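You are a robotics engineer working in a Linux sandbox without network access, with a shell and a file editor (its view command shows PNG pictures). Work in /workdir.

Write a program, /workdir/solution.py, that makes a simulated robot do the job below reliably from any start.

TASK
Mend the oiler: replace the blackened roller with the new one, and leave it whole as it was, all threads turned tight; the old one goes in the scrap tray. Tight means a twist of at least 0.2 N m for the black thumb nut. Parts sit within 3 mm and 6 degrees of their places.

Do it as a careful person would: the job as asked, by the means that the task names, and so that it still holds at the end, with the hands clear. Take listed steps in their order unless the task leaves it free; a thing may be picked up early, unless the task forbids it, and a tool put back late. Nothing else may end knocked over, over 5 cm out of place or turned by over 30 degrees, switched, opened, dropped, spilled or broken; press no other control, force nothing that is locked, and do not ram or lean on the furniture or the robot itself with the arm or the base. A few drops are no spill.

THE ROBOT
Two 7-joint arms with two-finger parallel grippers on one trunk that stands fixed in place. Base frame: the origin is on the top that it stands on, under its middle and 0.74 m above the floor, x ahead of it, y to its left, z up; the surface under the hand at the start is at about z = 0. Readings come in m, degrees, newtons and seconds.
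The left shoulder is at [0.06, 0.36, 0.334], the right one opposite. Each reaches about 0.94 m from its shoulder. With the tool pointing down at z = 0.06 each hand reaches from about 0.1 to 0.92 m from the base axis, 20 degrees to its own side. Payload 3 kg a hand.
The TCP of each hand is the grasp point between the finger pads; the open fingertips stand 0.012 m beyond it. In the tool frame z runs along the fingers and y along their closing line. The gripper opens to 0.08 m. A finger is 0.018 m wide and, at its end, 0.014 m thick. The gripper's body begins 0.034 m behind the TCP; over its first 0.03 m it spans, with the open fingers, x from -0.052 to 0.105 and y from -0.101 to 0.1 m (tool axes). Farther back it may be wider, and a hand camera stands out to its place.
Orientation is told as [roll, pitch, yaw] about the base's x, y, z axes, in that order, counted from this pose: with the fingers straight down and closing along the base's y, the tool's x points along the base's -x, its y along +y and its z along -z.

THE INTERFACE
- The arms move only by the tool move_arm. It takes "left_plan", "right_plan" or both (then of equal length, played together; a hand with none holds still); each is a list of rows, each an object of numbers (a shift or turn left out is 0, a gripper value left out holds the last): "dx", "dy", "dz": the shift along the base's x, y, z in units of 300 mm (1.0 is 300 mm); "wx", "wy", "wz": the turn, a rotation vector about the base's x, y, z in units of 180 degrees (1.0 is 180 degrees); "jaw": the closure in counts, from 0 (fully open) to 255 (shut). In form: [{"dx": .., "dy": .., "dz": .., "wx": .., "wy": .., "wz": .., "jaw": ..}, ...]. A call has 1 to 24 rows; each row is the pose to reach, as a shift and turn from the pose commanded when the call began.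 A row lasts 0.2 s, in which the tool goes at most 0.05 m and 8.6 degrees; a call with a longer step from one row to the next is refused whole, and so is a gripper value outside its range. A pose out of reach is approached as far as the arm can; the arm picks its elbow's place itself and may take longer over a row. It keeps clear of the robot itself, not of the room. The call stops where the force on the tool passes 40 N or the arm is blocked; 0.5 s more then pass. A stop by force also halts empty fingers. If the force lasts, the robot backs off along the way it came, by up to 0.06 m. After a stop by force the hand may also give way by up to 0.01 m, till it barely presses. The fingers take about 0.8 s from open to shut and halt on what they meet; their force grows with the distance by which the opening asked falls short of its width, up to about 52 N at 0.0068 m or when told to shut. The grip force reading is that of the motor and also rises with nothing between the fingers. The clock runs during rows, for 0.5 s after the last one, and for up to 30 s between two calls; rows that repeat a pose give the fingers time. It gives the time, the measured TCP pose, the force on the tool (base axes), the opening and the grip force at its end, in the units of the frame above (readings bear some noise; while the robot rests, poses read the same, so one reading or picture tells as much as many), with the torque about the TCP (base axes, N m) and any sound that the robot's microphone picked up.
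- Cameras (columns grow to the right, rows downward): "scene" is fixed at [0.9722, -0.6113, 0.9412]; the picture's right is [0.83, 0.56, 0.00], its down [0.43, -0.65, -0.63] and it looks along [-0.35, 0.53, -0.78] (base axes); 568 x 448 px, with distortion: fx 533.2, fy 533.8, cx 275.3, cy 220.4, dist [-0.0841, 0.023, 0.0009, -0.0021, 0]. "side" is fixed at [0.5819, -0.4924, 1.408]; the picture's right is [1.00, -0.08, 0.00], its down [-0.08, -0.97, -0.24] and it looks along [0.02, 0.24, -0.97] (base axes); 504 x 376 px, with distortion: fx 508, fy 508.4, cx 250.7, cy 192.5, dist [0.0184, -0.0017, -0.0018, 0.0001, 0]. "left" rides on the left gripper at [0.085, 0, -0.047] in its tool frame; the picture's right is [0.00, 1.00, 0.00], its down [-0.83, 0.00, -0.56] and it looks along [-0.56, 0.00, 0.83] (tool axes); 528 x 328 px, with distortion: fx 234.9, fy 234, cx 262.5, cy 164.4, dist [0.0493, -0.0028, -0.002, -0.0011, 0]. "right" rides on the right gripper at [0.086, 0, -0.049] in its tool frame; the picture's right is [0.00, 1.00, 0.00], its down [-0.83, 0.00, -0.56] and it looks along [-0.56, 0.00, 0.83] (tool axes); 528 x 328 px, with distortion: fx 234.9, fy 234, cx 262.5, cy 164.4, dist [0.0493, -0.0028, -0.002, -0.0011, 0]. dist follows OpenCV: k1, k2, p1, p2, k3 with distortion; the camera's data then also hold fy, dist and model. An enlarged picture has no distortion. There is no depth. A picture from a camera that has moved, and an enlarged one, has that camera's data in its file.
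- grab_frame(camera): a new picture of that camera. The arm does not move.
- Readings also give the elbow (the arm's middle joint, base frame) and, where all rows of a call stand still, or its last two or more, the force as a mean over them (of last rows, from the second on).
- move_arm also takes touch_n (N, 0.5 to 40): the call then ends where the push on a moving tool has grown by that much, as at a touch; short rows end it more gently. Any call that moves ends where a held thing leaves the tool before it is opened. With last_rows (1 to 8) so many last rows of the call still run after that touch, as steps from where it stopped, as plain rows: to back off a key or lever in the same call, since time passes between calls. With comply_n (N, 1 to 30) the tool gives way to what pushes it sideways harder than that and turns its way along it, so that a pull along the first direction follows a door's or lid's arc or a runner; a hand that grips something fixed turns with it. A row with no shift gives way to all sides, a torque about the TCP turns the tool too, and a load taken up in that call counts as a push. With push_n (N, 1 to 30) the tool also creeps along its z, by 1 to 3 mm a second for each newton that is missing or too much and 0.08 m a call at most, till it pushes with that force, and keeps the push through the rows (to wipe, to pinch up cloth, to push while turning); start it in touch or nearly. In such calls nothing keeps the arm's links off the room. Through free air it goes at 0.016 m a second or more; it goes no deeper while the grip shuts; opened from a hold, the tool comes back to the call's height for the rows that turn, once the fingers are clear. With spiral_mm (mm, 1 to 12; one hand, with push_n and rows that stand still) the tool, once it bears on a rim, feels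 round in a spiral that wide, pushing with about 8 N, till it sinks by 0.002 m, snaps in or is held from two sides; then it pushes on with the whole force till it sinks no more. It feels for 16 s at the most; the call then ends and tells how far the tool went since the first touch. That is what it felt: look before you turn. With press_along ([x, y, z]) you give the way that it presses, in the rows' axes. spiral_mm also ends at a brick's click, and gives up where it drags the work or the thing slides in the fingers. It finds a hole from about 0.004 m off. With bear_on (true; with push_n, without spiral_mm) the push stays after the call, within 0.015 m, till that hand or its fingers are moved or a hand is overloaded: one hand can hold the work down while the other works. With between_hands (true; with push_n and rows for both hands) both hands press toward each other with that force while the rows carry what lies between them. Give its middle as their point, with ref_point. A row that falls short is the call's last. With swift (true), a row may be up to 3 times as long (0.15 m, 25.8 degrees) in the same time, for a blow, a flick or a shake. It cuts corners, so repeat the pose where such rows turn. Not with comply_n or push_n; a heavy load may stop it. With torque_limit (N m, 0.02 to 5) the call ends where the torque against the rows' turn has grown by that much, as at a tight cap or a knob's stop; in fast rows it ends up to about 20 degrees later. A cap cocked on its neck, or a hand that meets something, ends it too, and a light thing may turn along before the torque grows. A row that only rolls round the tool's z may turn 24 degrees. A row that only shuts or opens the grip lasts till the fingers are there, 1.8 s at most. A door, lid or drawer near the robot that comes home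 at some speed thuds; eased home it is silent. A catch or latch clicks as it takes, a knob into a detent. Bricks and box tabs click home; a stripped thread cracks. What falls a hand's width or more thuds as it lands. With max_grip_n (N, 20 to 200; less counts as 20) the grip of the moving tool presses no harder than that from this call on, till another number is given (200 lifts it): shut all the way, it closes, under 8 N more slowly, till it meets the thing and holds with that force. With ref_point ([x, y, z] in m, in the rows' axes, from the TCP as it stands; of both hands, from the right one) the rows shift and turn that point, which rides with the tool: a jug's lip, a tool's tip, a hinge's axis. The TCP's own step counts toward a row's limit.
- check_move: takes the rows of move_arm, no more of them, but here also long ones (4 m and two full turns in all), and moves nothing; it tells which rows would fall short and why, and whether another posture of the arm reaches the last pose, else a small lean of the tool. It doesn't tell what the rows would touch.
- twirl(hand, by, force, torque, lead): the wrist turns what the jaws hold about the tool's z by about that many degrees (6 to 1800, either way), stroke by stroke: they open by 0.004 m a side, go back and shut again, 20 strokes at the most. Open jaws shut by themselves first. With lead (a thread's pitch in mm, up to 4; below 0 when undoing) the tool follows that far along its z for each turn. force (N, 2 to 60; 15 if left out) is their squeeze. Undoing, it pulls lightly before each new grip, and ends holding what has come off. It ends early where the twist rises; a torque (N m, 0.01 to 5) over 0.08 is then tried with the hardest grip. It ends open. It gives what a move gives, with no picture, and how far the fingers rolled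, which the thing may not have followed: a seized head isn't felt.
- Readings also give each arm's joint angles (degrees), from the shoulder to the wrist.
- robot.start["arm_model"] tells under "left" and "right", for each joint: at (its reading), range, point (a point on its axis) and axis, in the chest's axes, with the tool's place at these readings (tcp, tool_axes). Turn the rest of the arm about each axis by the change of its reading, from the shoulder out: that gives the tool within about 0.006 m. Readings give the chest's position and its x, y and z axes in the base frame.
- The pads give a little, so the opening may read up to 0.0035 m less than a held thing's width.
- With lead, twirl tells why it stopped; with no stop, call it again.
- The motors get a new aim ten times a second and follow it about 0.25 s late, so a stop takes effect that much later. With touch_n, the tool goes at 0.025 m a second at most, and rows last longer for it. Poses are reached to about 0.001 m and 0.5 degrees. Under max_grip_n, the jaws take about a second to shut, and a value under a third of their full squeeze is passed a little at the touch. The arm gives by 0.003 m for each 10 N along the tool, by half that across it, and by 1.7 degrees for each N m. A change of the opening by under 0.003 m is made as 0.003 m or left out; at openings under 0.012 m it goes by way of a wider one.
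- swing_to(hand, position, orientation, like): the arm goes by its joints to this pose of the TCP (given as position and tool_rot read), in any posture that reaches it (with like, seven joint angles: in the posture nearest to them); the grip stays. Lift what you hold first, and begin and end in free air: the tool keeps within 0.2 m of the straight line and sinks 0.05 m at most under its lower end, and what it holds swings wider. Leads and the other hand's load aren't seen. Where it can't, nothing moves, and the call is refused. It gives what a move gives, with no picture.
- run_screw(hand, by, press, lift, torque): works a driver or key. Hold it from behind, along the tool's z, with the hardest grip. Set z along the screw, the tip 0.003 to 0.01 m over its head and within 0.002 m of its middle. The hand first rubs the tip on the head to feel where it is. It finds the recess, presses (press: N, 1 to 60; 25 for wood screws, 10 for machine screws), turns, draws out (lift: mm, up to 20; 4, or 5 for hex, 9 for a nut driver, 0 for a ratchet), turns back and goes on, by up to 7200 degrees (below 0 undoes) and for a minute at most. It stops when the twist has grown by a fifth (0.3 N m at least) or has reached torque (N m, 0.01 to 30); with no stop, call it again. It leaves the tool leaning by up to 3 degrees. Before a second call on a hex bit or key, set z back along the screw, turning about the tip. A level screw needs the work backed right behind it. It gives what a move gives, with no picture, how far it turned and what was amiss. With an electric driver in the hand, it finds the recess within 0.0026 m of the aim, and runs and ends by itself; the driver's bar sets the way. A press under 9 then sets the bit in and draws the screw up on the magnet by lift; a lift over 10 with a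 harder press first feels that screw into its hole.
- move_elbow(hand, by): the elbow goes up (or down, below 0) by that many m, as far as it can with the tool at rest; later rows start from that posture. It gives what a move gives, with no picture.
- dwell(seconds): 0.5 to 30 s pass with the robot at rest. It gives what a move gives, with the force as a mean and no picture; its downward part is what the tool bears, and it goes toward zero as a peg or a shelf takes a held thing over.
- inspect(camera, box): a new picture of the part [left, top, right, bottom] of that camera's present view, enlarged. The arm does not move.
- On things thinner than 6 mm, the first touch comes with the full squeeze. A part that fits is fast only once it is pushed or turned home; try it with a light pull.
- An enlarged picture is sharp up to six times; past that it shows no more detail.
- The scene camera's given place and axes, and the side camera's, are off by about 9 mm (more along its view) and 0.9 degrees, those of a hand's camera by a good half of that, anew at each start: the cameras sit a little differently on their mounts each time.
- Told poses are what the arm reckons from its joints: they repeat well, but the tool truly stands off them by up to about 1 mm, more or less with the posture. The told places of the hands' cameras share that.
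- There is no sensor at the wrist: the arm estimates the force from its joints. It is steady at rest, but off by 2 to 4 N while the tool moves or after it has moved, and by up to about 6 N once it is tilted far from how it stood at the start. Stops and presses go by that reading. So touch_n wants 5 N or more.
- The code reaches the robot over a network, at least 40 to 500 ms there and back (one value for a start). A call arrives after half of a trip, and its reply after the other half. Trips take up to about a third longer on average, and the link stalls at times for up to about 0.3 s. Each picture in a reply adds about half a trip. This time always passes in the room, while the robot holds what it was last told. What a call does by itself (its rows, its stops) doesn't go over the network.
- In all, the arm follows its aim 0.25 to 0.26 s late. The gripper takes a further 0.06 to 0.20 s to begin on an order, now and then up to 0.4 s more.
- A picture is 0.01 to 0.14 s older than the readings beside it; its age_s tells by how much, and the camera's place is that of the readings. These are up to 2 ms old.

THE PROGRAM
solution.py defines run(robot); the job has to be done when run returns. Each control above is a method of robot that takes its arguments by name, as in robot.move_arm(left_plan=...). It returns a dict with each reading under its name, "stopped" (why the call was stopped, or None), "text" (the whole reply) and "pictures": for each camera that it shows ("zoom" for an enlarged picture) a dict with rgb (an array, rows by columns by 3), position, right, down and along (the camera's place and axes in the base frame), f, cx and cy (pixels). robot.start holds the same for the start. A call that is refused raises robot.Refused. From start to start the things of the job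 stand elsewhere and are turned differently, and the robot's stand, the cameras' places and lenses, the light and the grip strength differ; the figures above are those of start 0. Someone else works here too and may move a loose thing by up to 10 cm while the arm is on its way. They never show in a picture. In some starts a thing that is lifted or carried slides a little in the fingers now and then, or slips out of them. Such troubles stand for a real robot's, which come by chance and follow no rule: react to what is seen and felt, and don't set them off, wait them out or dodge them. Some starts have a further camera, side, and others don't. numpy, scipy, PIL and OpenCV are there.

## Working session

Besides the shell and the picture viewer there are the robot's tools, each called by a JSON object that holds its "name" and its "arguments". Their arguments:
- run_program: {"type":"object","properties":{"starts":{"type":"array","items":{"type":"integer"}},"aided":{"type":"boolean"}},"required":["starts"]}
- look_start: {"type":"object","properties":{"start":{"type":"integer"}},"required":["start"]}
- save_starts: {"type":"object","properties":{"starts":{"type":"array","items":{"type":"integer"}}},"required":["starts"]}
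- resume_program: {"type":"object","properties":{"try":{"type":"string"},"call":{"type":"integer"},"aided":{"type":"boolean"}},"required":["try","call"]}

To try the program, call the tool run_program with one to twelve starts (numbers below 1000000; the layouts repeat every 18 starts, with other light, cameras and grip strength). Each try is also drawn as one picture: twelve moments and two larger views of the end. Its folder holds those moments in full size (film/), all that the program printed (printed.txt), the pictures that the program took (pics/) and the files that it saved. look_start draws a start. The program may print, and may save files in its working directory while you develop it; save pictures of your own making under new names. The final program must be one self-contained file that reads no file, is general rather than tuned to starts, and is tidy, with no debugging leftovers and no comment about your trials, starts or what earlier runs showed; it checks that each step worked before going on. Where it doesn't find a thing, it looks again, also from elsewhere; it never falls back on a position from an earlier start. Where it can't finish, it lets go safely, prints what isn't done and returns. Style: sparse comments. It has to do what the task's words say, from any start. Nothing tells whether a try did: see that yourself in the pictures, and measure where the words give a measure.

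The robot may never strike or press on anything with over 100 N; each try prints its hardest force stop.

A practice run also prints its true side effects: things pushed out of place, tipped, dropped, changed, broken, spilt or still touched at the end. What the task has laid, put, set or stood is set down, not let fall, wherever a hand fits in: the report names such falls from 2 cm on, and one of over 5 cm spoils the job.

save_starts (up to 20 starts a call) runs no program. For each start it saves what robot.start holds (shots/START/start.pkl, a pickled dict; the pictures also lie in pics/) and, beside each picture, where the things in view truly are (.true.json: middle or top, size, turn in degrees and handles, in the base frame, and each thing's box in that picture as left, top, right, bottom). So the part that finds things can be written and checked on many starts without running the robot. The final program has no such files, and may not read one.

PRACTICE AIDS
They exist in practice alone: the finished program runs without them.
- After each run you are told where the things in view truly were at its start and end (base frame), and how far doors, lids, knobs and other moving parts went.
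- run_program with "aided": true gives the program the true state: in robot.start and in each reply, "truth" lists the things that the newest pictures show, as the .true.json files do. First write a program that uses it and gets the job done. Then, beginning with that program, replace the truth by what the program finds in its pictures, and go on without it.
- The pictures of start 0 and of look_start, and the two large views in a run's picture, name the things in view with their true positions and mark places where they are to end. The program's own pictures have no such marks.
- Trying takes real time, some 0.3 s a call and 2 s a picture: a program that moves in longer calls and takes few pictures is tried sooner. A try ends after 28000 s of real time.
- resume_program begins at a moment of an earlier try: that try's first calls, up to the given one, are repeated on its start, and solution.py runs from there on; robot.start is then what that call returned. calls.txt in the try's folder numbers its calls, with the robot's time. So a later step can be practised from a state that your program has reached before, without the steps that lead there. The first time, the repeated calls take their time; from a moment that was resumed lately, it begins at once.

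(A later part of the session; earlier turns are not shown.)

```bash
cd /workdir && cat src/e_arm.py; cat src/a_core.py
```

```text
# ---------------------------------------------------------------- the arm

def hand_blocks(opening):
    """The hand as blocks that reach from x0 to x1, from y0 to y1 on either side, and upward from z0."""
    pad = opening / 2
    return ((-0.01, 0.01, pad, pad + 0.015, -0.012), (-0.01, 0.01, pad, pad + 0.022, 0.003),
            (-0.011, 0.011, pad, pad + 0.028, 0.016), (-0.021, 0.021, -1, 0.102, 0.034),
            (-0.031, 0.031, -1, 0.102, 0.045), (0.03, 0.053, -1, 0.017, 0.045),
            (-0.111, -0.075, -1, 0.013, 0.042), (-0.085, -0.03, -1, 0.006, 0.068), (-0.08, 0.08, -1, 0.08, 0.11))


def clearance(hand, opening, tops):
    """How far the hand at this pose stays from things of which the tops are given."""
    x, y, z = apply(inverse(hand), tops).T
    y = np.abs(y)
    return min(np.max([x0 - x, x - x1, y0 - y, y - y1, z0 - z], 0).min(initial=1)
               for x0, x1, y0, y1, z0 in hand_blocks(opening))


def underside(hand):
    """The height of the lowest point of the hand at this pose."""
    along, across, up, height = hand[2]
    return height + min(min(x0 * along, x1 * along) - y1 * abs(across) + z0 * up
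                        for x0, x1, _, y1, z0 in hand_blocks(0.036))


class Arm:
    def __init__(self, robot, side):
        self.robot, self.side, self.reading = robot, side, robot.start
        self.sign = 1 if side == 'left' else -1
        self.shoulder = np.array([0.06, 0.36 * self.sign, 0.334])
        self.neighbour = self.shoulder[:2] * (1, -1)
        self.load = None        # the width of what the fingers should be holding

    @property
    def pose(self):
        pose = frame(self.reading[self.side + '_position'])
        pose[:3, :3] = Rotation.from_euler('xyz', self.reading[self.side + '_tool_rot'], degrees=True).as_matrix()
        return pose

    @property
    def height(self):
        return self.pose[2, 3]

    @property
    def opening(self):
        return self.reading[self.side + '_opening']

    @property
    def force(self):
        return norm(self.reading[self.side + '_ft_force'])

    @property
    def torque(self):
        return self.reading[self.side + '_ft_torque'][2]

    @property
    def slipped(self):
        return self.load is not None and self.opening < self.load - 0.006

    def bearing(self, place):
        return np.degrees(np.arctan2(place[1] - self.shoulder[1], place[0] - self.shoulder[0]))

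    def twist(self, hand):
        """How far the last joint stands from the middle of its range, counter-clockwise from above."""
        return wrap(yaw_of(hand) - self.bearing(hand[:2, 3]) + 45 * self.sign)

    def twisted(self, place, twist):
        return frame(place, self.bearing(place) - 45 * self.sign + twist)

    def wrist(self, hand):
        up = hand[:3, 2]
        flange = hand[:3, 3] + 0.21 * up
        outward = flange - self.shoulder - ((flange - self.shoulder) @ up) * up
        return flange - 0.088 * outward / norm(outward)

    def slack(self, hand):
        """By how much the pose lies within the arm's reach."""
        up, wrist = hand[:3, 2], self.wrist(hand) - self.shoulder
        span = norm(wrist)
        forearm = np.arccos(min((span ** 2 + 0.0475) / (0.786 * span), 1)) - np.arcsin(wrist[2] / span)
        bend = np.degrees(np.arctan2(up[2], -up[:2] @ wrist[:2] / norm(wrist[:2])) - forearm) - 12
        folded = 0.205 + 0.002 * tilt_of(hand)
        apart = norm(apply(hand, [(0, 0, 0), (0, 0, 0.21)])[:, :2] - self.neighbour, axis=1).min() - 0.24
        return min(0.712 - span, span - folded, apart, (150 - abs(self.twist(hand))) / 1000, (bend + 30) / 1000)

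    def play(self, rows, **options):
        try:
            self.reading = self.robot.move_arm(**{self.side + '_plan': rows}, **options)
        except self.robot.Refused as refusal:
            raise Mishap(refusal) from None
        if self.slipped:
            raise Mishap('the part slipped out of the fingers')
        if self.reading['stopped'] and not options:
            raise Mishap(self.reading['stopped'])

    @staticmethod
    def row(shift=(0, 0, 0), turn=(0, 0, 0)):
        return dict(zip(('dx', 'dy', 'dz', 'wx', 'wy', 'wz'), np.r_[np.divide(shift, 0.3), np.divide(turn, 180)].tolist()))

    @staticmethod
    def jaw(opening):
        return {'jaw': int(np.clip(round(255 * (1 - opening / 0.08)), 0, 255))}

    def path(self, goal, pace=0.035):
        """Poses along an arc round the shoulder, turning the way that the last joint allows."""
        start = self.pose
        ends = np.array([(self.bearing(p[:2, 3]), norm(p[:2, 3] - self.shoulder[:2]), p[2, 3]) for p in (start, goal)])
        sweep, outward, rise = ends[1] - ends[0]
        turn = self.twist(goal) - self.twist(start) + sweep
        lean = Rotation.from_matrix((inverse(frame(yaw=turn) @ start) @ goal)[:3, :3]).as_rotvec()
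        length = norm([np.radians(sweep) * ends[:, 1].max(), outward, rise])
        count = int(max(length / pace, (abs(turn) + np.degrees(norm(lean))) / 8.3)) + 1
        path = []
        for share in np.linspace(0, 1, count + 1):
            bearing, radius, height = ends[0] + share * (ends[1] - ends[0])
            pose = frame(yaw=share * turn) @ start @ motion(np.r_[0, 0, 0, share * lean])
            pose[:3, 3] = apply(frame(self.shoulder[:2], bearing), (radius, 0, height))
            path.append(pose)
        return path

    def go(self, goal, pace=0.035):
        path = self.path(goal, pace)
        for first in range(0, len(path) - 1, 20):
            origin, *poses = path[first:first + 21]
            rows = [self.row(p[:3, 3] - origin[:3, 3],
                             Rotation.from_matrix(p[:3, :3] @ origin[:3, :3].T).as_rotvec(degrees=True)) for p in poses]
            self.play(rows + rows[-1:])

    def near(self, goal, within):
        return norm(self.pose[:3, 3] - goal[:3, 3]) < within

    def settle(self, goal):
        """Corrects the hand's pose; tells whether it came near the goal."""
        for slack in (1, 1.5, 2):
            error = inverse(self.pose) @ goal
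            if norm(error[:2, 3]) < 0.0003 * slack and abs(yaw_of(error)) < 0.2 * slack and tilt_of(error) < 0.4 * slack:
                if abs(error[2, 3]) < 0.001:
                    break
            self.go(goal)
        return self.near(goal, 0.004)

    def rise(self, height=CARRY):
        if self.height < height - 0.005:
            self.go(at_height(self.pose, height), 0.02)

    def lower(self, height, beyond=0.0, up=(0, 0, 1)):
        """Goes down along a line, slowly at last; tells whether the hand got to that height before it met something."""
        way = -np.divide(up, up[2])
        for _ in range(4):
            before = self.height
            drop = before - height + beyond
            depths = np.r_[np.arange(0.005, drop - 0.006, 0.005), drop - np.array([0.006, 0.004, 0.002, 0.001, 0, 0])]
            self.play([self.row(way * depth) for depth in depths[depths > 0][:24]] or [self.row()], touch_n=7)
            if self.height < height + 0.004 - beyond or self.height > before - 0.002 or self.force > 9:
                break
        return self.height < height + 0.004

    def feel_in(self):
        """Feels for the hole with what bears on its rim."""
        self.play([self.row()] * 3, push_n=8, spiral_mm=3)

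    def grip(self, opening):
        self.play([self.jaw(opening)])

    def spin(self, opening, angle, rise=0.0, step=23.0):
        """Sets the fingers, then rolls the hand."""
        count = int(abs(angle) / step) + 1
        rows = [self.row((0, 0, rise * k / count), (0, 0, angle * k / count)) for k in range(1, count + 1)]
        self.play([self.jaw(opening)] + rows)

    def resistance(self, opening):
        """The mean torque that the hand meets in short clockwise turns."""
        self.grip(opening)
        torques = []
        for _ in range(10):
            self.play([self.row(turn=(0, 0, -3.5)), self.row(turn=(0, 0, -7))])
            torques.append(self.torque)
        return np.mean(torques)
"""Mends the strip oiler: takes it apart, swaps the lower roller and builds it up again."""
from contextlib import suppress
from copy import copy
from dataclasses import dataclass, replace

import cv2
import numpy as np
from scipy.optimize import differential_evolution
from scipy.spatial import ConvexHull, KDTree
from scipy.spatial.transform import Rotation

CARRY = 0.165       # height of the TCP at which a held part clears the whole oiler
HIGH = 0.36         # height of the TCP at which the hand clears the leaflet
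STEEPEST = 47       # degrees by which the hand may lean


class Mishap(Exception):
    """A step did not work, but may be tried again."""


class Failure(Exception):
    """The job cannot go on."""


# ---------------------------------------------------------------- geometry

def frame(place=(0, 0, 0), yaw=0.0):
    pose = np.eye(4)
    pose[:3, :3] = Rotation.from_euler('z', yaw, degrees=True).as_matrix()
    pose[:len(place), 3] = place
    return pose


def motion(step):
    """Pose from a shift (m) and a rotation vector (rad)."""
    pose = frame(step[:3])
    pose[:3, :3] = Rotation.from_rotvec(step[3:]).as_matrix()
    return pose


def turned(roll=0.0, pitch=0.0, yaw=0.0):
    return frame(yaw=yaw) @ motion((0, 0, 0, 0, np.radians(pitch), 0)) @ motion((0, 0, 0, np.radians(roll), 0, 0))


def flattened(pose):
    return frame(pose[:2, 3], yaw_of(pose))


def lifted(pose, by):
    return frame((0, 0, by)) @ pose


def backed(pose, by):
    return pose @ frame((0, 0, by))


def at_height(pose, height):
    return lifted(pose, height - pose[2, 3])


def apply(pose, points):
    return np.asarray(points, float) @ pose[:3, :3].T + pose[:3, 3]


def yaw_of(pose):
    return np.degrees(np.arctan2(pose[1, 0], pose[0, 0]))


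def tilt_of(pose):
    return np.degrees(np.arccos(np.clip(pose[2, 2], -1, 1)))


def wrap(angle, period=360):
    return (angle + period / 2) % period - period / 2


def lattice(*axes):
    return np.stack(np.meshgrid(*axes, indexing='ij'), -1).reshape(-1, len(axes))


inverse = np.linalg.inv
norm = np.linalg.norm


class Solid:
    """The convex hull of some corners, with sample points along its edges."""

    def __init__(self, corners):
        hull = ConvexHull(corners)
        self.corners = hull.points
        self.planes = np.unique(hull.equations.round(7), axis=0)
        samples = []
        for i, k in np.ndindex(hull.neighbors.shape):
            sides = hull.equations[[i, hull.neighbors[i, k]]]
            bend = sides[0, :3] @ sides[1, :3]
            if i < hull.neighbors[i, k] and bend < 0.9999:
                a, b = hull.points[np.delete(hull.simplices[i], k)]
                count = int(np.ceil(norm(b - a) / 0.002))
                samples += [(*(a + (b - a) * (n + 0.5) / count), *(b - a) / norm(b - a), *sides.ravel(), bend)
                            for n in range(count)]
        samples = np.array(samples)
        self.samples, self.sides, self.sharp = samples[:, :6], samples[:, 6:14].reshape(-1, 2, 4), samples[:, 14] < 0.5

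    def edges(self, eye):
        facing = self.sides @ np.r_[eye, 1] > 0
        return self.samples[facing.any(1) & (self.sharp | ~facing.all(1))]

    def hides(self, points, eye):
        rate = (eye - points) @ self.planes[:, :3].T + 1e-12
        cross = -(points @ self.planes[:, :3].T + self.planes[:, 3] + 0.0002) / rate
        return np.where(rate < 0, cross, 0).max(1).clip(0) < np.where(rate > 0, cross, 1).min(1)


def box(x, y, z):
    """A box between two values along each axis; a single value is a half width."""
    return Solid(lattice(*[(-span, span) if np.isscalar(span) else span for span in (x, y, z)]))


def rod(radius, ends, chamfer=0.0, centre=(0, 0), axis=2):
    angles = np.linspace(0, 2 * np.pi, 36 if radius > 0.008 else 20, endpoint=False)
    circle = np.c_[np.cos(angles), np.sin(angles)]
    rings = {(ends[0], radius - chamfer), (ends[0] + chamfer, radius),
             (ends[1] - chamfer, radius), (ends[1], radius - chamfer)}
    return Solid(np.vstack([np.insert(centre + r * circle, axis, level, 1) for level, r in sorted(rings)]))


def corners(shape, pose=np.eye(4)):
    return apply(pose, np.vstack([solid.corners for solid in shape]))


def wires(shape, pose):
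    return apply(pose, np.vstack([solid.samples[::3, :3] for solid in shape]))


def overlap(points, things):
    """How deep the points lie in the table or in any of the things, each a shape and a pose."""
    depths = [-(apply(inverse(pose), points) @ solid.planes[:, :3].T + solid.planes[:, 3]).max(1).min()
              for shape, pose in things for solid in shape]
    return max(-points[:, 2].min(), *depths)


def contour(shape, eye, stride):
    """The points of a shape's edges that are seen from the eye, and their directions."""
    edges = np.vstack([solid.edges(eye) for solid in shape])[::stride]
    for solid in shape:
        edges = edges[~solid.hides(edges[:, :3], eye)]
    return np.hsplit(edges if len(edges) else shape[0].samples[:1], 2)
```

```bash
cd /workdir && for d in runs/035_*; do echo $d; grep -E "resistance|TWIST" $d/log.txt | sed -E 's/ J \[[^]]*\]//' | cut -c1-200; done | head -150
```

```text
runs/035_start132
307 621.3 fasten>tighten>resistance>grip [0.5563, -0.1269, 0.1143] [0.0, 0.1, 135.2] F [0.3, -1.2, 0.7] Tz 0.17 op 0.0332 0.1 
308 622.3 fasten>tighten>resistance [0.5564, -0.1268, 0.1144] [0.0, 0.1, 128.0] F [0.3, -0.8, 1.4] Tz 0.02 op 0.0332 0.0 
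309 623.3 fasten>tighten>resistance [0.5564, -0.1267, 0.1141] [0.0, 0.0, 121.1] F [0.9, -2.6, 1.7] Tz -0.04 op 0.0332 0.0 
310 624.3 fasten>tighten>resistance [0.5565, -0.1267, 0.1141] [0.0, 0.0, 114.2] F [0.2, -0.9, 0.5] Tz 0.08 op 0.0332 0.0 
311 625.3 fasten>tighten>resistance [0.5567, -0.1268, 0.1141] [0.0, -0.1, 107.2] F [1.3, -1.4, 1.1] Tz 0.03 op 0.0332 0.2 
312 626.3 fasten>tighten>resistance [0.5566, -0.1269, 0.1138] [0.1, 0.0, 100.4] F [1.5, -0.9, 1.7] Tz 0.07 op 0.0332 0.1 
313 627.4 fasten>tighten>resistance [0.5559, -0.1265, 0.1139] [-0.1, 0.2, 93.2] F [0.4, -0.3, 1.2] Tz 0.14 op 0.0332 0.0 
314 628.4 fasten>tighten>resistance [0.5564, -0.1262, 0.1144] [-0.1, 0.1, 86.3] F [0.5, -1.7, -1.0] Tz 0.01 op 0.0332 0.3 
315 629.4 fasten>tighten>resistance [0.5564, -0.1263, 0.1141] [-0.1, 0.1, 79.1] F [2.0, -1.7, 0.9] Tz 0.1 op 0.0332 0.0 
316 630.4 fasten>tighten>resistance [0.5563, -0.1263, 0.1137] [0.0, 0.1, 71.9] F [2.7, -0.1, 0.4] Tz 0.04 op 0.0332 0.1 
317 631.3 fasten>tighten>resistance [0.5564, -0.1266, 0.1138] [0.0, 0.1, 65.2] F [2.5, -1.9, 1.3] Tz 0.12 op 0.0332 0.1 
   TWIST 0.033 0.06
318 632.4 fasten>tighten>resistance>grip [0.5567, -0.1266, 0.1144] [0.0, 0.1, 65.3] F [4.3, -1.8, 1.4] Tz 0.01 op 0.0238 39.6 
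319 633.4 fasten>tighten>resistance [0.5568, -0.1263, 0.1145] [0.0, 0.1, 58.8] F [0.2, 0.0, 2.2] Tz 0.32 op 0.024 39.0 
320 634.4 fasten>tighten>resistance [0.5564, -0.1269, 0.1145] [0.0, 0.0, 51.4] F [1.9, -0.4, 2.7] Tz 0.16 op 0.0238 39.3 
321 635.5 fasten>tighten>resistance [0.5564, -0.1269, 0.1145] [0.0, 0.0, 44.6] F [1.2, -1.3, 0.9] Tz 0.18 op 0.0236 39.1 
322 636.5 fasten>tighten>resistance [0.5565, -0.1268, 0.1144] [0.0, 0.0, 37.9] F [1.6, 0.3, 1.9] Tz 0.36 op 0.0236 38.8 
323 637.5 fasten>tighten>resistance [0.5566, -0.1266, 0.1145] [0.0, 0.0, 30.9] F [2.0, -0.5, 1.3] Tz 0.29 op 0.0236 39.2 
324 638.5 fasten>tighten>resistance [0.5566, -0.1266, 0.1145] [0.0, 0.0, 23.8] F [0.6, 0.6, 2.7] Tz 0.34 op 0.024 39.2 
325 639.6 fasten>tighten>resistance [0.5567, -0.1266, 0.1145] [0.0, 0.0, 16.6] F [0.9, -1.6, 0.4] Tz 0.16 op 0.0238 39.0 
326 640.6 fasten>tighten>resistance [0.5567, -0.1266, 0.1144] [0.0, 0.0, 9.6] F [1.4, -1.6, 0.4] Tz 0.16 op 0.0236 38.3 
327 641.6 fasten>tighten>resistance [0.5567, -0.1266, 0.1144] [0.0, 0.0, 2.8] F [1.9, -2.0, 0.4] Tz 0.19 op 0.0236 39.1 
328 642.6 fasten>tighten>resistance [0.5567, -0.1266, 0.1144] [0.0, 0.0, -4.1] F [2.3, -1.5, -0.3] Tz 0.22 op 0.0238 38.6 
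   TWIST 0 0.24
380 753.4 fasten>tighten>resistance>grip [0.4429, -0.1628, 0.1139] [0.4, 0.1, 137.2] F [0.9, -3.5, 0.1] Tz 0.03 op 0.0328 0.1 
381 754.4 fasten>tighten>resistance [0.4428, -0.1626, 0.1138] [0.4, 0.1, 130.1] F [1.7, -2.7, -0.8] Tz 0.07 op 0.0328 0.1 
382 755.4 fasten>tighten>resistance [0.4428, -0.1628, 0.114] [0.4, 0.1, 123.1] F [2.3, -4.2, -0.1] Tz 0.08 op 0.0328 0.1 
383 756.4 fasten>tighten>resistance [0.4429, -0.1631, 0.1139] [0.4, 0.2, 116.0] F [1.3, -2.4, -0.1] Tz 0.09 op 0.0328 0.0 
384 757.4 fasten>tighten>resistance [0.4428, -0.163, 0.1138] [0.4, 0.2, 109.3] F [1.3, -1.2, -0.2] Tz 0.08 op 0.0328 0.0 
385 758.4 fasten>tighten>resistance [0.4426, -0.1629, 0.1142] [0.5, 0.1, 102.1] F [2.4, -1.7, 0.8] Tz 0.06 op 0.0328 0.0 
386 759.4 fasten>tighten>resistance [0.4427, -0.1632, 0.1141] [0.5, 0.1, 95.3] F [0.8, 0.3, 1.2] Tz -0.01 op 0.0328 0.1 
387 760.4 fasten>tighten>resistance [0.4428, -0.1633, 0.114] [0.5, 0.1, 88.1] F [-0.1, -1.1, 0.2] Tz 0.02 op 0.0328 0.0 
388 761.4 fasten>tighten>resistance [0.4426, -0.1631, 0.1139] [0.5, 0.1, 81.1] F [1.4, 0.1, -0.3] Tz 0.03 op 0.0328 0.0 
389 762.4 fasten>tighten>resistance [0.4427, -0.1633, 0.1138] [0.5, 0.1, 74.1] F [0.1, -0.1, -0.3] Tz 0.12 op 0.0328 0.0 
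390 763.4 fasten>tighten>resistance [0.4427, -0.1634, 0.1147] [0.5, 0.2, 67.2] F [0.8, 0.6, -0.7] Tz 0.11 op 0.0328 0.2 
   TWIST 0.033 0.06
391 764.6 fasten>tighten>resistance>grip [0.443, -0.1625, 0.1147] [0.4, 0.2, 67.2] F [0.3, -0.1, -0.1] Tz 0.14 op 0.0238 39.2 
392 765.6 fasten>tighten>resistance [0.4431, -0.1623, 0.1147] [0.2, 0.1, 60.6] F [2.9, -0.3, 0.5] Tz 0.25 op 0.0236 38.5 
393 766.6 fasten>tighten>resistance [0.4428, -0.1628, 0.1147] [0.0, 0.0, 53.8] F [2.5, -0.1, -1.1] Tz 0.47 op 0.0236 39.5 
394 767.6 fasten>tighten>resistance [0.4426, -0.1629, 0.1146] [0.2, -0.1, 47.0] F [1.8, -0.5, -0.7] Tz 0.35 op 0.0236 39.0 
395 768.6 fasten>tighten>resistance [0.4427, -0.1629, 0.1146] [0.4, -0.1, 39.7] F [2.6, -1.9, 0.0] Tz 0.22 op 0.024 39.8 
396 769.6 fasten>tighten>resistance [0.4429, -0.1627, 0.1146] [0.1, -0.2, 32.6] F [2.9, -0.8, -0.6] Tz 0.2 op 0.0238 39.3 
397 770.6 fasten>tighten>resistance [0.4428, -0.1628, 0.1146] [0.3, -0.2, 25.5] F [-0.3, 0.7, -0.2] Tz -0.05 op 0.0236 39.2 
398 771.7 fasten>tighten>resistance [0.4429, -0.1627, 0.1145] [0.2, 0.0, 19.0] F [1.4, -0.1, -0.1] Tz 0.4 op 0.0236 38.7 
399 772.7 fasten>tighten>resistance [0.4429, -0.1627, 0.1145] [0.0, -0.1, 11.7] F [2.4, -0.5, 1.5] Tz 0.13 op 0.0238 39.1 
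400 773.7 fasten>tighten>resistance [0.4429, -0.1628, 0.1145] [0.1, 0.1, 4.4] F [0.8, -1.0, 0.9] Tz 0.09 op 0.024 39.2 
401 774.8 fasten>tighten>resistance [0.4429, -0.1627, 0.1145] [0.0, 0.0, -2.7] F [1.0, -1.0, 1.3] Tz 0.03 op 0.0236 39.0 
   TWIST 0 0.21
runs/035_start133
401 883.4 fasten>tighten>resistance>grip [0.6569, -0.1268, 0.1141] [-0.1, 0.2, 131.2] F [0.8, 1.4, 0.6] Tz 0.18 op 0.0331 0.0 
402 884.6 fasten>tighten>resistance [0.6571, -0.1274, 0.1137] [-0.1, 0.2, 124.3] F [-1.5, 0.0, -0.6] Tz 0.28 op 0.0331 0.0 
403 885.8 fasten>tighten>resistance [0.6568, -0.1269, 0.1136] [-0.1, 0.1, 117.2] F [-0.6, 0.9, -0.4] Tz 0.29 op 0.0331 0.0 
404 886.9 fasten>tighten>resistance [0.6568, -0.1266, 0.1134] [-0.1, 0.0, 110.1] F [-0.6, 1.7, 0.3] Tz 0.28 op 0.0331 0.0 
405 888.1 fasten>tighten>resistance [0.6571, -0.1273, 0.1138] [-0.1, 0.0, 103.2] F [-0.7, 0.7, 0.6] Tz 0.32 op 0.0331 0.1 
406 889.3 fasten>tighten>resistance [0.657, -0.1268, 0.1136] [0.0, 0.0, 96.0] F [-1.0, 1.8, 0.5] Tz 0.22 op 0.0331 0.1 
407 890.4 fasten>tighten>resistance [0.657, -0.1267, 0.1135] [0.0, -0.1, 89.4] F [0.1, 0.3, 1.3] Tz 0.24 op 0.0331 0.0 
408 891.6 fasten>tighten>resistance [0.6571, -0.127, 0.1132] [0.0, -0.1, 82.2] F [-1.3, 2.2, 0.4] Tz 0.19 op 0.0331 0.0 
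409 892.7 fasten>tighten>resistance [0.6569, -0.1268, 0.1136] [0.0, -0.1, 75.2] F [-0.3, 1.5, 0.6] Tz 0.1 op 0.0331 0.0 
410 893.9 fasten>tighten>resistance [0.657, -0.1269, 0.1135] [0.1, -0.1, 68.4] F [-0.5, 0.3, 0.7] Tz 0.18 op 0.0331 0.0 
411 895.1 fasten>tighten>resistance [0.6571, -0.127, 0.1134] [0.1, -0.2, 61.1] F [-0.8, 0.9, 0.0] Tz 0.16 op 0.0331 0.1 
   TWIST 0.033 0.23
412 896.2 fasten>tighten>resistance>grip [0.6565, -0.1267, 0.1132] [0.1, -0.1, 61.2] F [-1.8, 1.5, -0.4] Tz 0.08 op 0.0239 40.1 
413 898.2 fasten>tighten>resistance [0.6562, -0.1269, 0.1133] [-0.1, -0.1, 54.5] F [-0.7, 0.8, 0.2] Tz 0.6 op 0.0236 40.1 
414 899.3 fasten>tighten>resistance [0.6563, -0.1266, 0.1133] [0.0, -0.1, 48.2] F [-3.9, 1.6, -0.4] Tz 0.64 op 0.0236 39.7 
415 900.5 fasten>tighten>resistance [0.6567, -0.1258, 0.1132] [0.0, -0.1, 40.7] F [-4.1, 2.1, 1.7] Tz 0.49 op 0.0239 39.9 
416 901.7 fasten>tighten>resistance [0.6567, -0.1258, 0.1133] [0.0, -0.1, 33.9] F [-1.7, 3.1, 0.7] Tz 0.31 op 0.0243 40.0 
417 902.9 fasten>tighten>resistance [0.6564, -0.1259, 0.1134] [0.0, -0.2, 26.3] F [-5.1, 1.2, 0.2] Tz 0.32 op 0.0239 40.5 
418 904.1 fasten>tighten>resistance [0.6566, -0.1257, 0.1134] [0.0, -0.2, 19.4] F [0.1, 3.3, 0.5] Tz 0.32 op 0.0236 40.2 
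419 905.2 fasten>tighten>resistance [0.657, -0.1256, 0.1135] [0.0, -0.2, 12.9] F [0.2, 2.8, 0.6] Tz 0.64 op 0.0239 40.0 
420 906.4 fasten>tighten>resistance [0.6567, -0.1257, 0.1136] [0.0, -0.2, 5.6] F [-3.6, 3.2, -0.8] Tz 0.43 op 0.0243 40.1 
421 907.6 fasten>tighten>resistance [0.6568, -0.1257, 0.1136] [0.1, 0.1, -1.6] F [-3.5, 3.0, -0.7] Tz 0.19 op 0.0239 40.1 
422 908.7 fasten>tighten>resistance [0.6567, -0.1259, 0.1142] [0.2, 0.0, -8.6] F [-1.8, 5.1, 0.8] Tz 0.26 op 0.0236 40.0 
   TWIST 0 0.42
470 1023.1 fasten>tighten>resistance>grip [0.5431, -0.163, 0.1141] [0.0, 0.1, 131.8] F [-1.1, 1.2, 0.4] Tz 0.15 op 0.0334 0.3 
471 1024.3 fasten>tighten>resistance [0.5431, -0.1629, 0.1139] [0.0, 0.1, 125.0] F [0.1, -0.1, 0.4] Tz 0.18 op 0.0334 0.1 
472 1025.5 fasten>tighten>resistance [0.543, -0.1627, 0.1139] [0.0, 0.0, 118.2] F [-0.4, 1.3, 0.6] Tz 0.17 op 0.0334 0.0 
473 1026.6 fasten>tighten>resistance [0.5437, -0.163, 0.114] [0.0, 0.0, 110.8] F [-1.0, 0.3, 0.7] Tz 0.22 op 0.0334 0.0 
474 1027.8 fasten>tighten>resistance [0.5426, -0.1628, 0.1139] [0.0, 0.0, 104.1] F [-0.3, 0.9, 0.1] Tz 0.18 op 0.0334 0.1 
475 1028.9 fasten>tighten>resistance [0.5431, -0.1628, 0.1138] [0.0, 0.0, 97.1] F [-0.4, 0.2, 0.4] Tz 0.11 op 0.0334 0.1 
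476 1030.1 fasten>tighten>resistance [0.5428, -0.1628, 0.1143] [0.0, -0.1, 89.9] F [-1.2, 1.5, 0.6] Tz 0.2 op 0.0334 0.1 
477 1031.3 fasten>tighten>resistance [0.5429, -0.1627, 0.1142] [0.0, -0.1, 83.0] F [-0.7, -0.3, 0.6] Tz 0.15 op 0.0334 0.1 
478 1032.4 fasten>tighten>resistance [0.543, -0.1631, 0.1139] [0.0, -0.1, 75.8] F [-0.7, 0.9, 1.8] Tz 0.09 op 0.0334 0.0 
479 1033.6 fasten>tighten>resistance [0.543, -0.1628, 0.1139] [0.0, -0.2, 69.0] F [-0.3, 0.8, -0.4] Tz 0.23 op 0.0334 0.0 
480 1034.7 fasten>tighten>resistance [0.5433, -0.1633, 0.1138] [0.0, -0.2, 62.0] F [0.6, 0.8, 0.8] Tz 0.18 op 0.0334 0.0 
   TWIST 0.033 0.17
481 1036.1 fasten>tighten>resistance>grip [0.5427, -0.1629, 0.1138] [0.1, -0.2, 62.2] F [-1.7, 1.4, 1.7] Tz 0.25 op 0.0236 39.6 
482 1037.3 fasten>tighten>resistance [0.5427, -0.1627, 0.1139] [0.3, -0.1, 55.8] F [-2.6, 0.9, 1.9] Tz 0.53 op 0.0236 40.1 
483 1038.4 fasten>tighten>resistance [0.5429, -0.1624, 0.1141] [0.3, -0.2, 48.8] F [-4.9, 2.0, -0.2] Tz 0.53 op 0.0239 39.9 
484 1039.6 fasten>tighten>resistance [0.5428, -0.1624, 0.1143] [0.3, -0.2, 41.5] F [-4.9, 0.9, 1.8] Tz 0.4 op 0.0239 40.2 
485 1040.8 fasten>tighten>resistance [0.5429, -0.1623, 0.1143] [0.2, -0.2, 34.6] F [-4.3, 4.3, 1.3] Tz 0.27 op 0.0239 39.8 
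486 1042.0 fasten>tighten>resistance [0.5429, -0.1622, 0.1144] [0.1, -0.2, 27.6] F [-3.7, 2.8, 0.9] Tz 0.38 op 0.0236 39.9 
487 1043.1 fasten>tighten>resistance [0.5431, -0.1621, 0.1144] [0.0, -0.2, 20.7] F [-3.2, 2.4, 0.2] Tz 0.62 op 0.0236 40.4 
488 1044.3 fasten>tighten>resistance [0.5431, -0.1621, 0.1145] [0.0, -0.2, 13.4] F [-2.4, 1.6, 1.2] Tz 0.42 op 0.0239 40.2 
489 1045.5 fasten>tighten>resistance [0.5431, -0.1621, 0.1145] [0.0, -0.3, 6.4] F [-1.6, 2.7, 1.6] Tz 0.26 op 0.0239 39.7 
490 1046.6 fasten>tighten>resistance [0.5431, -0.1622, 0.1145] [0.1, 0.0, -0.7] F [0.6, 3.5, 0.7] Tz 0.26 op 0.0236 39.3 
491 1047.8 fasten>tighten>resistance [0.5433, -0.1622, 0.1145] [0.1, -0.1, -7.2] F [-1.0, 4.8, 1.3] Tz 0.51 op 0.0236 39.7 
   TWIST 0 0.42
runs/035_start134
318 620.0 fasten>tighten>resistance>grip [0.6076, -0.1261, 0.1142] [0.3, 0.2, 133.3] F [0.0, -0.6, -0.8] Tz 0.19 op 0.0331 0.0 
319 621.0 fasten>tighten>resistance [0.6076, -0.126, 0.1139] [0.3, 0.3, 126.4] F [0.5, -1.2, -1.0] Tz 0.05 op 0.0331 0.0 
320 622.0 fasten>tighten>resistance [0.6078, -0.1263, 0.1143] [0.3, 0.2, 119.3] F [0.2, -0.7, -0.8] Tz 0.15 op 0.0331 0.0 
321 623.0 fasten>tighten>resistance [0.6075, -0.1257, 0.1137] [0.3, 0.2, 112.6] F [0.1, -0.1, -0.3] Tz 0.03 op 0.0331 0.0 
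322 624.0 fasten>tighten>resistance [0.608, -0.1262, 0.1139] [0.2, 0.2, 105.3] F [-0.7, 0.5, -0.1] Tz -0.01 op 0.0331 0.0 
323 625.0 fasten>tighten>resistance [0.6072, -0.1263, 0.1145] [0.3, 0.2, 98.4] F [-0.1, 0.0, -1.0] Tz 0.1 op 0.0331 0.1 
324 626.0 fasten>tighten>resistance [0.6072, -0.1263, 0.1147] [0.2, 0.2, 91.2] F [-0.2, -0.7, -1.4] Tz 0.12 op 0.0331 0.1 
325 627.0 fasten>tighten>resistance [0.6072, -0.1263, 0.1144] [0.2, 0.2, 84.5] F [0.7, -0.5, -0.8] Tz 0.07 op 0.0331 0.1 
326 628.0 fasten>tighten>resistance [0.6066, -0.1262, 0.1147] [0.2, 0.2, 77.4] F [1.1, -0.1, -0.1] Tz 0.04 op 0.0331 0.0 
327 629.0 fasten>tighten>resistance [0.6066, -0.126, 0.1148] [0.2, 0.1, 70.5] F [1.4, -0.1, -1.4] Tz 0.08 op 0.0331 0.1 
328 630.1 fasten>tighten>resistance [0.607, -0.1267, 0.1144] [0.2, 0.2, 63.2] F [0.3, 0.2, -1.3] Tz 0.03 op 0.0331 0.0 
   TWIST 0.033 0.07
329 631.3 fasten>tighten>resistance>grip [0.6072, -0.1267, 0.1144] [0.1, 0.2, 63.3] F [0.9, 0.2, -1.4] Tz -0.01 op 0.0239 39.9 
330 632.3 fasten>tighten>resistance [0.6072, -0.1266, 0.1145] [0.0, 0.1, 56.9] F [0.7, -0.5, -1.4] Tz 0.23 op 0.0239 39.6 
331 633.3 fasten>tighten>resistance [0.6071, -0.1267, 0.1145] [0.0, 0.1, 49.6] F [0.7, 0.4, -1.6] Tz 0.16 op 0.0236 39.7 
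332 634.3 fasten>tighten>resistance [0.6073, -0.1266, 0.1145] [0.0, 0.1, 43.2] F [1.0, -0.4, -1.3] Tz 0.61 op 0.0236 40.2 
333 635.3 fasten>tighten>resistance [0.6072, -0.1267, 0.1145] [0.0, 0.1, 36.3] F [0.5, -1.0, -1.7] Tz 0.35 op 0.0236 39.6 
334 636.3 fasten>tighten>resistance [0.6073, -0.1266, 0.1144] [0.0, 0.1, 29.1] F [1.1, -0.4, -0.9] Tz 0.45 op 0.0239 40.0 
335 637.3 fasten>tighten>resistance [0.6072, -0.1266, 0.1145] [0.0, 0.0, 21.7] F [-0.4, 0.4, -0.7] Tz 0.24 op 0.0239 39.5 
336 638.3 fasten>tighten>resistance [0.6071, -0.1267, 0.1145] [0.0, 0.0, 14.7] F [0.2, 0.4, -0.7] Tz 0.23 op 0.0236 40.2 
337 639.5 fasten>tighten>resistance [0.6071, -0.1267, 0.1145] [0.0, 0.0, 7.9] F [-0.3, -1.8, 0.3] Tz 0.28 op 0.0236 39.9 
338 640.5 fasten>tighten>resistance [0.6071, -0.1267, 0.1145] [0.0, 0.0, 0.8] F [-0.2, -1.3, -0.2] Tz 0.27 op 0.0236 40.1 
339 641.5 fasten>tighten>resistance [0.6071, -0.1267, 0.1144] [0.0, 0.0, -6.2] F [-0.3, -0.5, -0.5] Tz 0.32 op 0.0239 40.2 
   TWIST 0 0.31
388 745.6 fasten>tighten>resistance>grip [0.4936, -0.1624, 0.114] [-0.1, 0.1, 134.7] F [-0.5, 1.3, -1.0] Tz -0.01 op 0.0331 0.1 
389 746.6 fasten>tighten>resistance [0.4936, -0.1627, 0.114] [-0.1, 0.1, 127.8] F [0.6, 0.6, -1.5] Tz 0.15 op 0.0331 0.0 
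390 747.6 fasten>tighten>resistance [0.4931, -0.162, 0.1139] [-0.1, 0.1, 120.7] F [0.4, -0.2, -2.0] Tz 0.15 op 0.0331 0.1 
391 748.6 fasten>tighten>resistance [0.4929, -0.163, 0.1137] [-0.1, 0.1, 113.9] F [1.1, 0.1, -1.7] Tz 0.09 op 0.0331 0.0 
392 749.6 fasten>tighten>resistance [0.4928, -0.1625, 0.1136] [-0.2, 0.0, 106.7] F [0.9, -0.2, -0.8] Tz -0.05 op 0.0331 0.0 
393 750.6 fasten>tighten>resistance [0.4931, -0.163, 0.1144] [-0.1, 0.1, 99.9] F [0.4, -0.2, -1.6] Tz 0.04 op 0.0331 0.0 
394 751.6 fasten>tighten>resistance [0.4932, -0.1627, 0.1143] [0.1, 0.4, 92.7] F [0.3, -0.5, -1.8] Tz -0.02 op 0.0331 0.0 
395 752.6 fasten>tighten>resistance [0.4928, -0.1626, 0.1141] [0.1, 0.3, 86.0] F [0.0, 1.0, -1.1] Tz 0.17 op 0.0331 0.1 
396 753.6 fasten>tighten>resistance [0.4933, -0.1632, 0.1141] [0.0, 0.3, 78.6] F [1.3, 0.8, -1.2] Tz 0.07 op 0.0331 0.0 
397 754.6 fasten>tighten>resistance [0.493, -0.1628, 0.114] [0.1, 0.2, 71.9] F [1.4, 0.4, -1.7] Tz 0.04 op 0.0331 0.1 
398 755.5 fasten>tighten>resistance [0.4927, -0.1624, 0.1139] [0.1, 0.2, 64.7] F [1.6, -0.1, -0.9] Tz 0.02 op 0.0331 0.1 
   TWIST 0.033 0.07
399 756.5 fasten>tighten>resistance>grip [0.4931, -0.1628, 0.1139] [0.1, 0.3, 64.7] F [0.3, 0.0, -1.1] Tz -0.14 op 0.0236 40.0 
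400 757.5 fasten>tighten>resistance [0.4931, -0.1628, 0.1141] [0.0, 0.2, 58.5] F [0.6, 0.3, -1.0] Tz 0.35 op 0.0236 39.8 
401 758.5 fasten>tighten>resistance [0.4931, -0.1628, 0.1141] [0.0, 0.2, 51.5] F [0.4, -1.0, -0.5] Tz 0.58 op 0.0236 39.5 
402 759.5 fasten>tighten>resistance [0.4931, -0.1627, 0.1143] [0.0, 0.2, 44.5] F [0.2, -1.4, -0.5] Tz 0.52 op 0.0239 39.7 
403 760.5 fasten>tighten>resistance [0.4932, -0.1624, 0.1141] [0.0, 0.1, 37.3] F [0.5, -0.7, -0.9] Tz 0.29 op 0.0239 40.1 
404 761.5 fasten>tighten>resistance [0.4931, -0.1624, 0.1141] [0.0, 0.1, 29.9] F [0.0, -1.6, 0.0] Tz -0.02 op 0.0236 39.6 
405 762.5 fasten>tighten>resistance [0.4931, -0.1625, 0.1141] [0.0, 0.1, 23.3] F [-0.1, -1.3, 0.4] Tz 0.16 op 0.0236 40.4 
406 763.5 fasten>tighten>resistance [0.493, -0.1625, 0.1141] [0.0, 0.1, 16.5] F [0.8, -1.4, -0.4] Tz 0.54 op 0.0236 39.9 
407 764.5 fasten>tighten>resistance [0.4929, -0.1625, 0.1141] [0.0, 0.1, 9.3] F [-0.1, 0.3, -0.3] Tz 0.35 op 0.0239 39.7 
408 765.5 fasten>tighten>resistance [0.4929, -0.1626, 0.1141] [0.0, 0.1, 2.2] F [0.5, -0.5, -0.5] Tz 0.36 op 0.0239 39.9 
409 766.6 fasten>tighten>resistance [0.4928, -0.1625, 0.1141] [0.0, 0.1, -4.9] F [1.3, -0.6, -0.6] Tz 0.16 op 0.0236 39.4 
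   TWIST 0 0.33
runs/035_start135
320 722.4 fasten>tighten>resistance>grip [0.5576, -0.1272, 0.114] [-0.1, -0.1, 135.2] F [-0.8, 0.4, -1.4] Tz -0.01 op 0.0325 0.1 
321 723.6 fasten>tighten>resistance [0.5577, -0.1274, 0.1137] [-0.1, -0.1, 128.1] F [0.7, -0.6, -1.6] Tz -0.01 op 0.0325 0.1 
```

```bash
cd /workdir && grep -l -i twirl runs/*/calls.txt 2>/dev/null | head; grep -il twirl dev/* *.py notes* 2>/dev/null; ls; ls dev; ls runs | head -30
```

```text
runs/004_start0/calls.txt
runs/008_start0/calls.txt
__pycache__
build.sh
dev
lib0.py
pics
runs
shots
solution.py
src
src_v1
src_v2
src_v3
src_v4
src_v5
start0
cal.pkl
cases.py
collect_body.py
data.py
drops.py
ed.py
fk.py
hook.py
inject.py
inject2.py
inject3.py
lib0.py
mont.py
r80.py
rs.py
show.py
st.py
sum.sh
t_bend.py
t_cal.py
t_col.py
t_cov.py
t_dims.py
t_dims2.py
t_ex.py
t_find.py
t_held.py
t_lay.py
t_loc.py
t_map.py
t_map2.py
t_park.py
t_sh.py
t_sh2.py
t_six.py
t_soot.py
t_tight.py
t_x.py
v.py
vis.py
x_drops.py
002_start0
003_start0
004_start0
005_start0
006_start0
007_start0
008_start0
009_start0
009_start1
009_start2
009_start3
009_start4
009_start5
009_start6
009_start7
009_start8
010_start10
010_start11
010_start12
010_start13
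010_start14
010_start15
010_start16
010_start17
010_start19
010_start21
010_start9
011_start0
011_start3
011_start7
```

```bash
cd /workdir && ls runs/035_start132; tail -5 runs/035_start132/calls.txt; cat runs/035_start132/printed.txt; sed -n 270,335p src/f_job.py
```

```text
calls.txt
film
film.png
log.txt
pics
printed.txt
rec.pkl
solution.py
state0.pkl
state1.pkl
state10.pkl
state11.pkl
state2.pkl
state3.pkl
state4.pkl
state5.pkl
state6.pkl
state7.pkl
state8.pkl
state9.pkl
stateL232.pkl
402 775.8 s move_arm
403 777.2 s move_arm
404 777.3 s grab_frame
405 778.4 s move_arm
406 780.6 s move_arm
[231 456.5] the part slipped out of the fingers
end 406 780.6
        tops = self.obstacles(self.oiler[:2, 3], 0.8)
        anything = KDTree(tops[:, :2])
        low, high = corners(part.shape).min(0), corners(part.shape).max(0)
        feet = np.vstack([apply(self.hold, lattice(*map(np.linspace, low, high, (9, 4, 2)))),
                          [(0, side * (part.opening / 2 + 0.014), 0) for side in (-1, 1)]])
        places = self.oiler[:3, 3] + lattice(*[np.arange(-0.42, 0.43, 0.015)] * 2, [0])
        places = places[(places[:, 0] > 0.28) & (norm(places[:, :2] - arm.neighbour, axis=1) > 0.31)]
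        upright = laid.on_table and tilt_of(down) < 15
        awkward = np.maximum(np.abs(norm(places[:, :2] - arm.shoulder[:2], axis=1) - 0.54) - (0.13 if upright else 0.04), 0)
        cost = (0.06 * norm(places - self.oiler[:3, 3], axis=1) + 0.5 * awkward
                + 0.4 * np.maximum(0.2 - self.table.distance_to_tall(places), 0))
        options = []
        for turn in range(-135, 181, 45):
            hand = frame(yaw=yaw_of(arm.pose) + turn) @ down
            room = anything.query((places[:, None] + apply(hand, feet))[..., :2])[0].min(1)
            merit = np.minimum(room, 0.045 if laid.on_table else 0.09) + 2 * np.minimum(room, 0.03) - cost
            for k in np.flatnonzero(room > 0.008):
                pose = frame(places[k]) @ hand
                strain = abs(turn) / 30000 + max(abs(arm.twist(pose)) - 115, 0) / 500 + self.snag_cost(pose)
                options.append((strain - merit[k], pose))
        options.sort(key=lambda option: option[0])

        def roomy(pose, enough, spare):
            if self.margin(pose, 0, tops[:0]) < enough:
                return False
            near = tops[anything.query_ball_point(pose[:2, 3], 0.2)]
            high = near[:, 2] > 0.05
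            return clearance(pose, part.opening, near[high]) > enough and clearance(pose, part.opening, near[~high]) > spare

        for demands, regrips in (((0.02, 0.004), again), ((0.005, 0.001), again), ((0.005, 0.001), [down])):
            for _, hand in options:
                if roomy(hand, *demands) and any(roomy(hand @ inverse(down) @ pose, *demands) for pose in regrips):
                    return hand
        raise Failure(f'there is no room for the {part.name}')

    def firm_obstacles(self, part):
        """What surely stands in the way round a part: the known things and whatever is tall."""
        tops = self.table.tops()
        tops = np.vstack([tops[tops[:, 2] == Table.TALL], self.surfaces(part)])
        return tops[norm(tops[:, :2] - part.pose[:2, 3], axis=1) < 0.3]

    def cramped(self, part, hand):
        """Whether something is in the way of this grasp, or it has been tried in vain."""
        return clearance(hand, part.opening, self.firm_obstacles(part)) < -0.001 or self.snag_cost(hand) > 0.015

    def shifts(self, part, tops):
        """The shifts over the table that would leave more room for gripping a part, best first."""
        own, anything = wires(part.shape, part.pose), KDTree(tops[:, :2])
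        hands = [part.pose @ grasp for grasp, _ in grasps(part)[::3]]
        yaws = [*(yaw_of(self.oiler) + np.arange(0, 360, 45)), *(yaw_of(part.pose) + np.arange(0, 360, 90))]
        shifts = [np.zeros(3)] + [frame(yaw=yaw)[:3, 0] * length for yaw in yaws for length in (0.05, 0.075, 0.1)]
        contacts = np.array([(anything.query((own + shift)[:, :2])[0] < 0.003).sum() for shift in shifts])
        room = [max(self.margin(frame(shift) @ hand, part.opening, tops) for hand in hands) for shift in shifts]
        merit = np.minimum(room, 0.02) - 0.02 * norm(shifts, axis=1)
        return [shifts[k] for k in np.argsort(-merit) if merit[k] > merit[0] + 0.003 and contacts[k] <= contacts[0]]

    def plan_shove(self, part):
        """The pose from which the shut fingers best push a part into the open, and the shift; None if there is none."""
        middle, own = apply(part.pose, (0, 0, part.middle)), wires(part.shape, part.pose)
        anything, firm = self.obstacles(middle, 0.3, part, part), self.firm_obstacles(part)

        def start_of(style, shift):
            aside, height, lean, yaw = style
            way = frame((*middle[:2], own[:, 2].min()), np.degrees(np.arctan2(shift[1], shift[0])))
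            backs = apply(inverse(way), own)[:, 0].min() - np.arange(0.014, 0.3, 0.005)
            hands = (backed(way @ frame((back, aside, height), yaw) @ turned(pitch=lean), 0.012) for back in backs)
```

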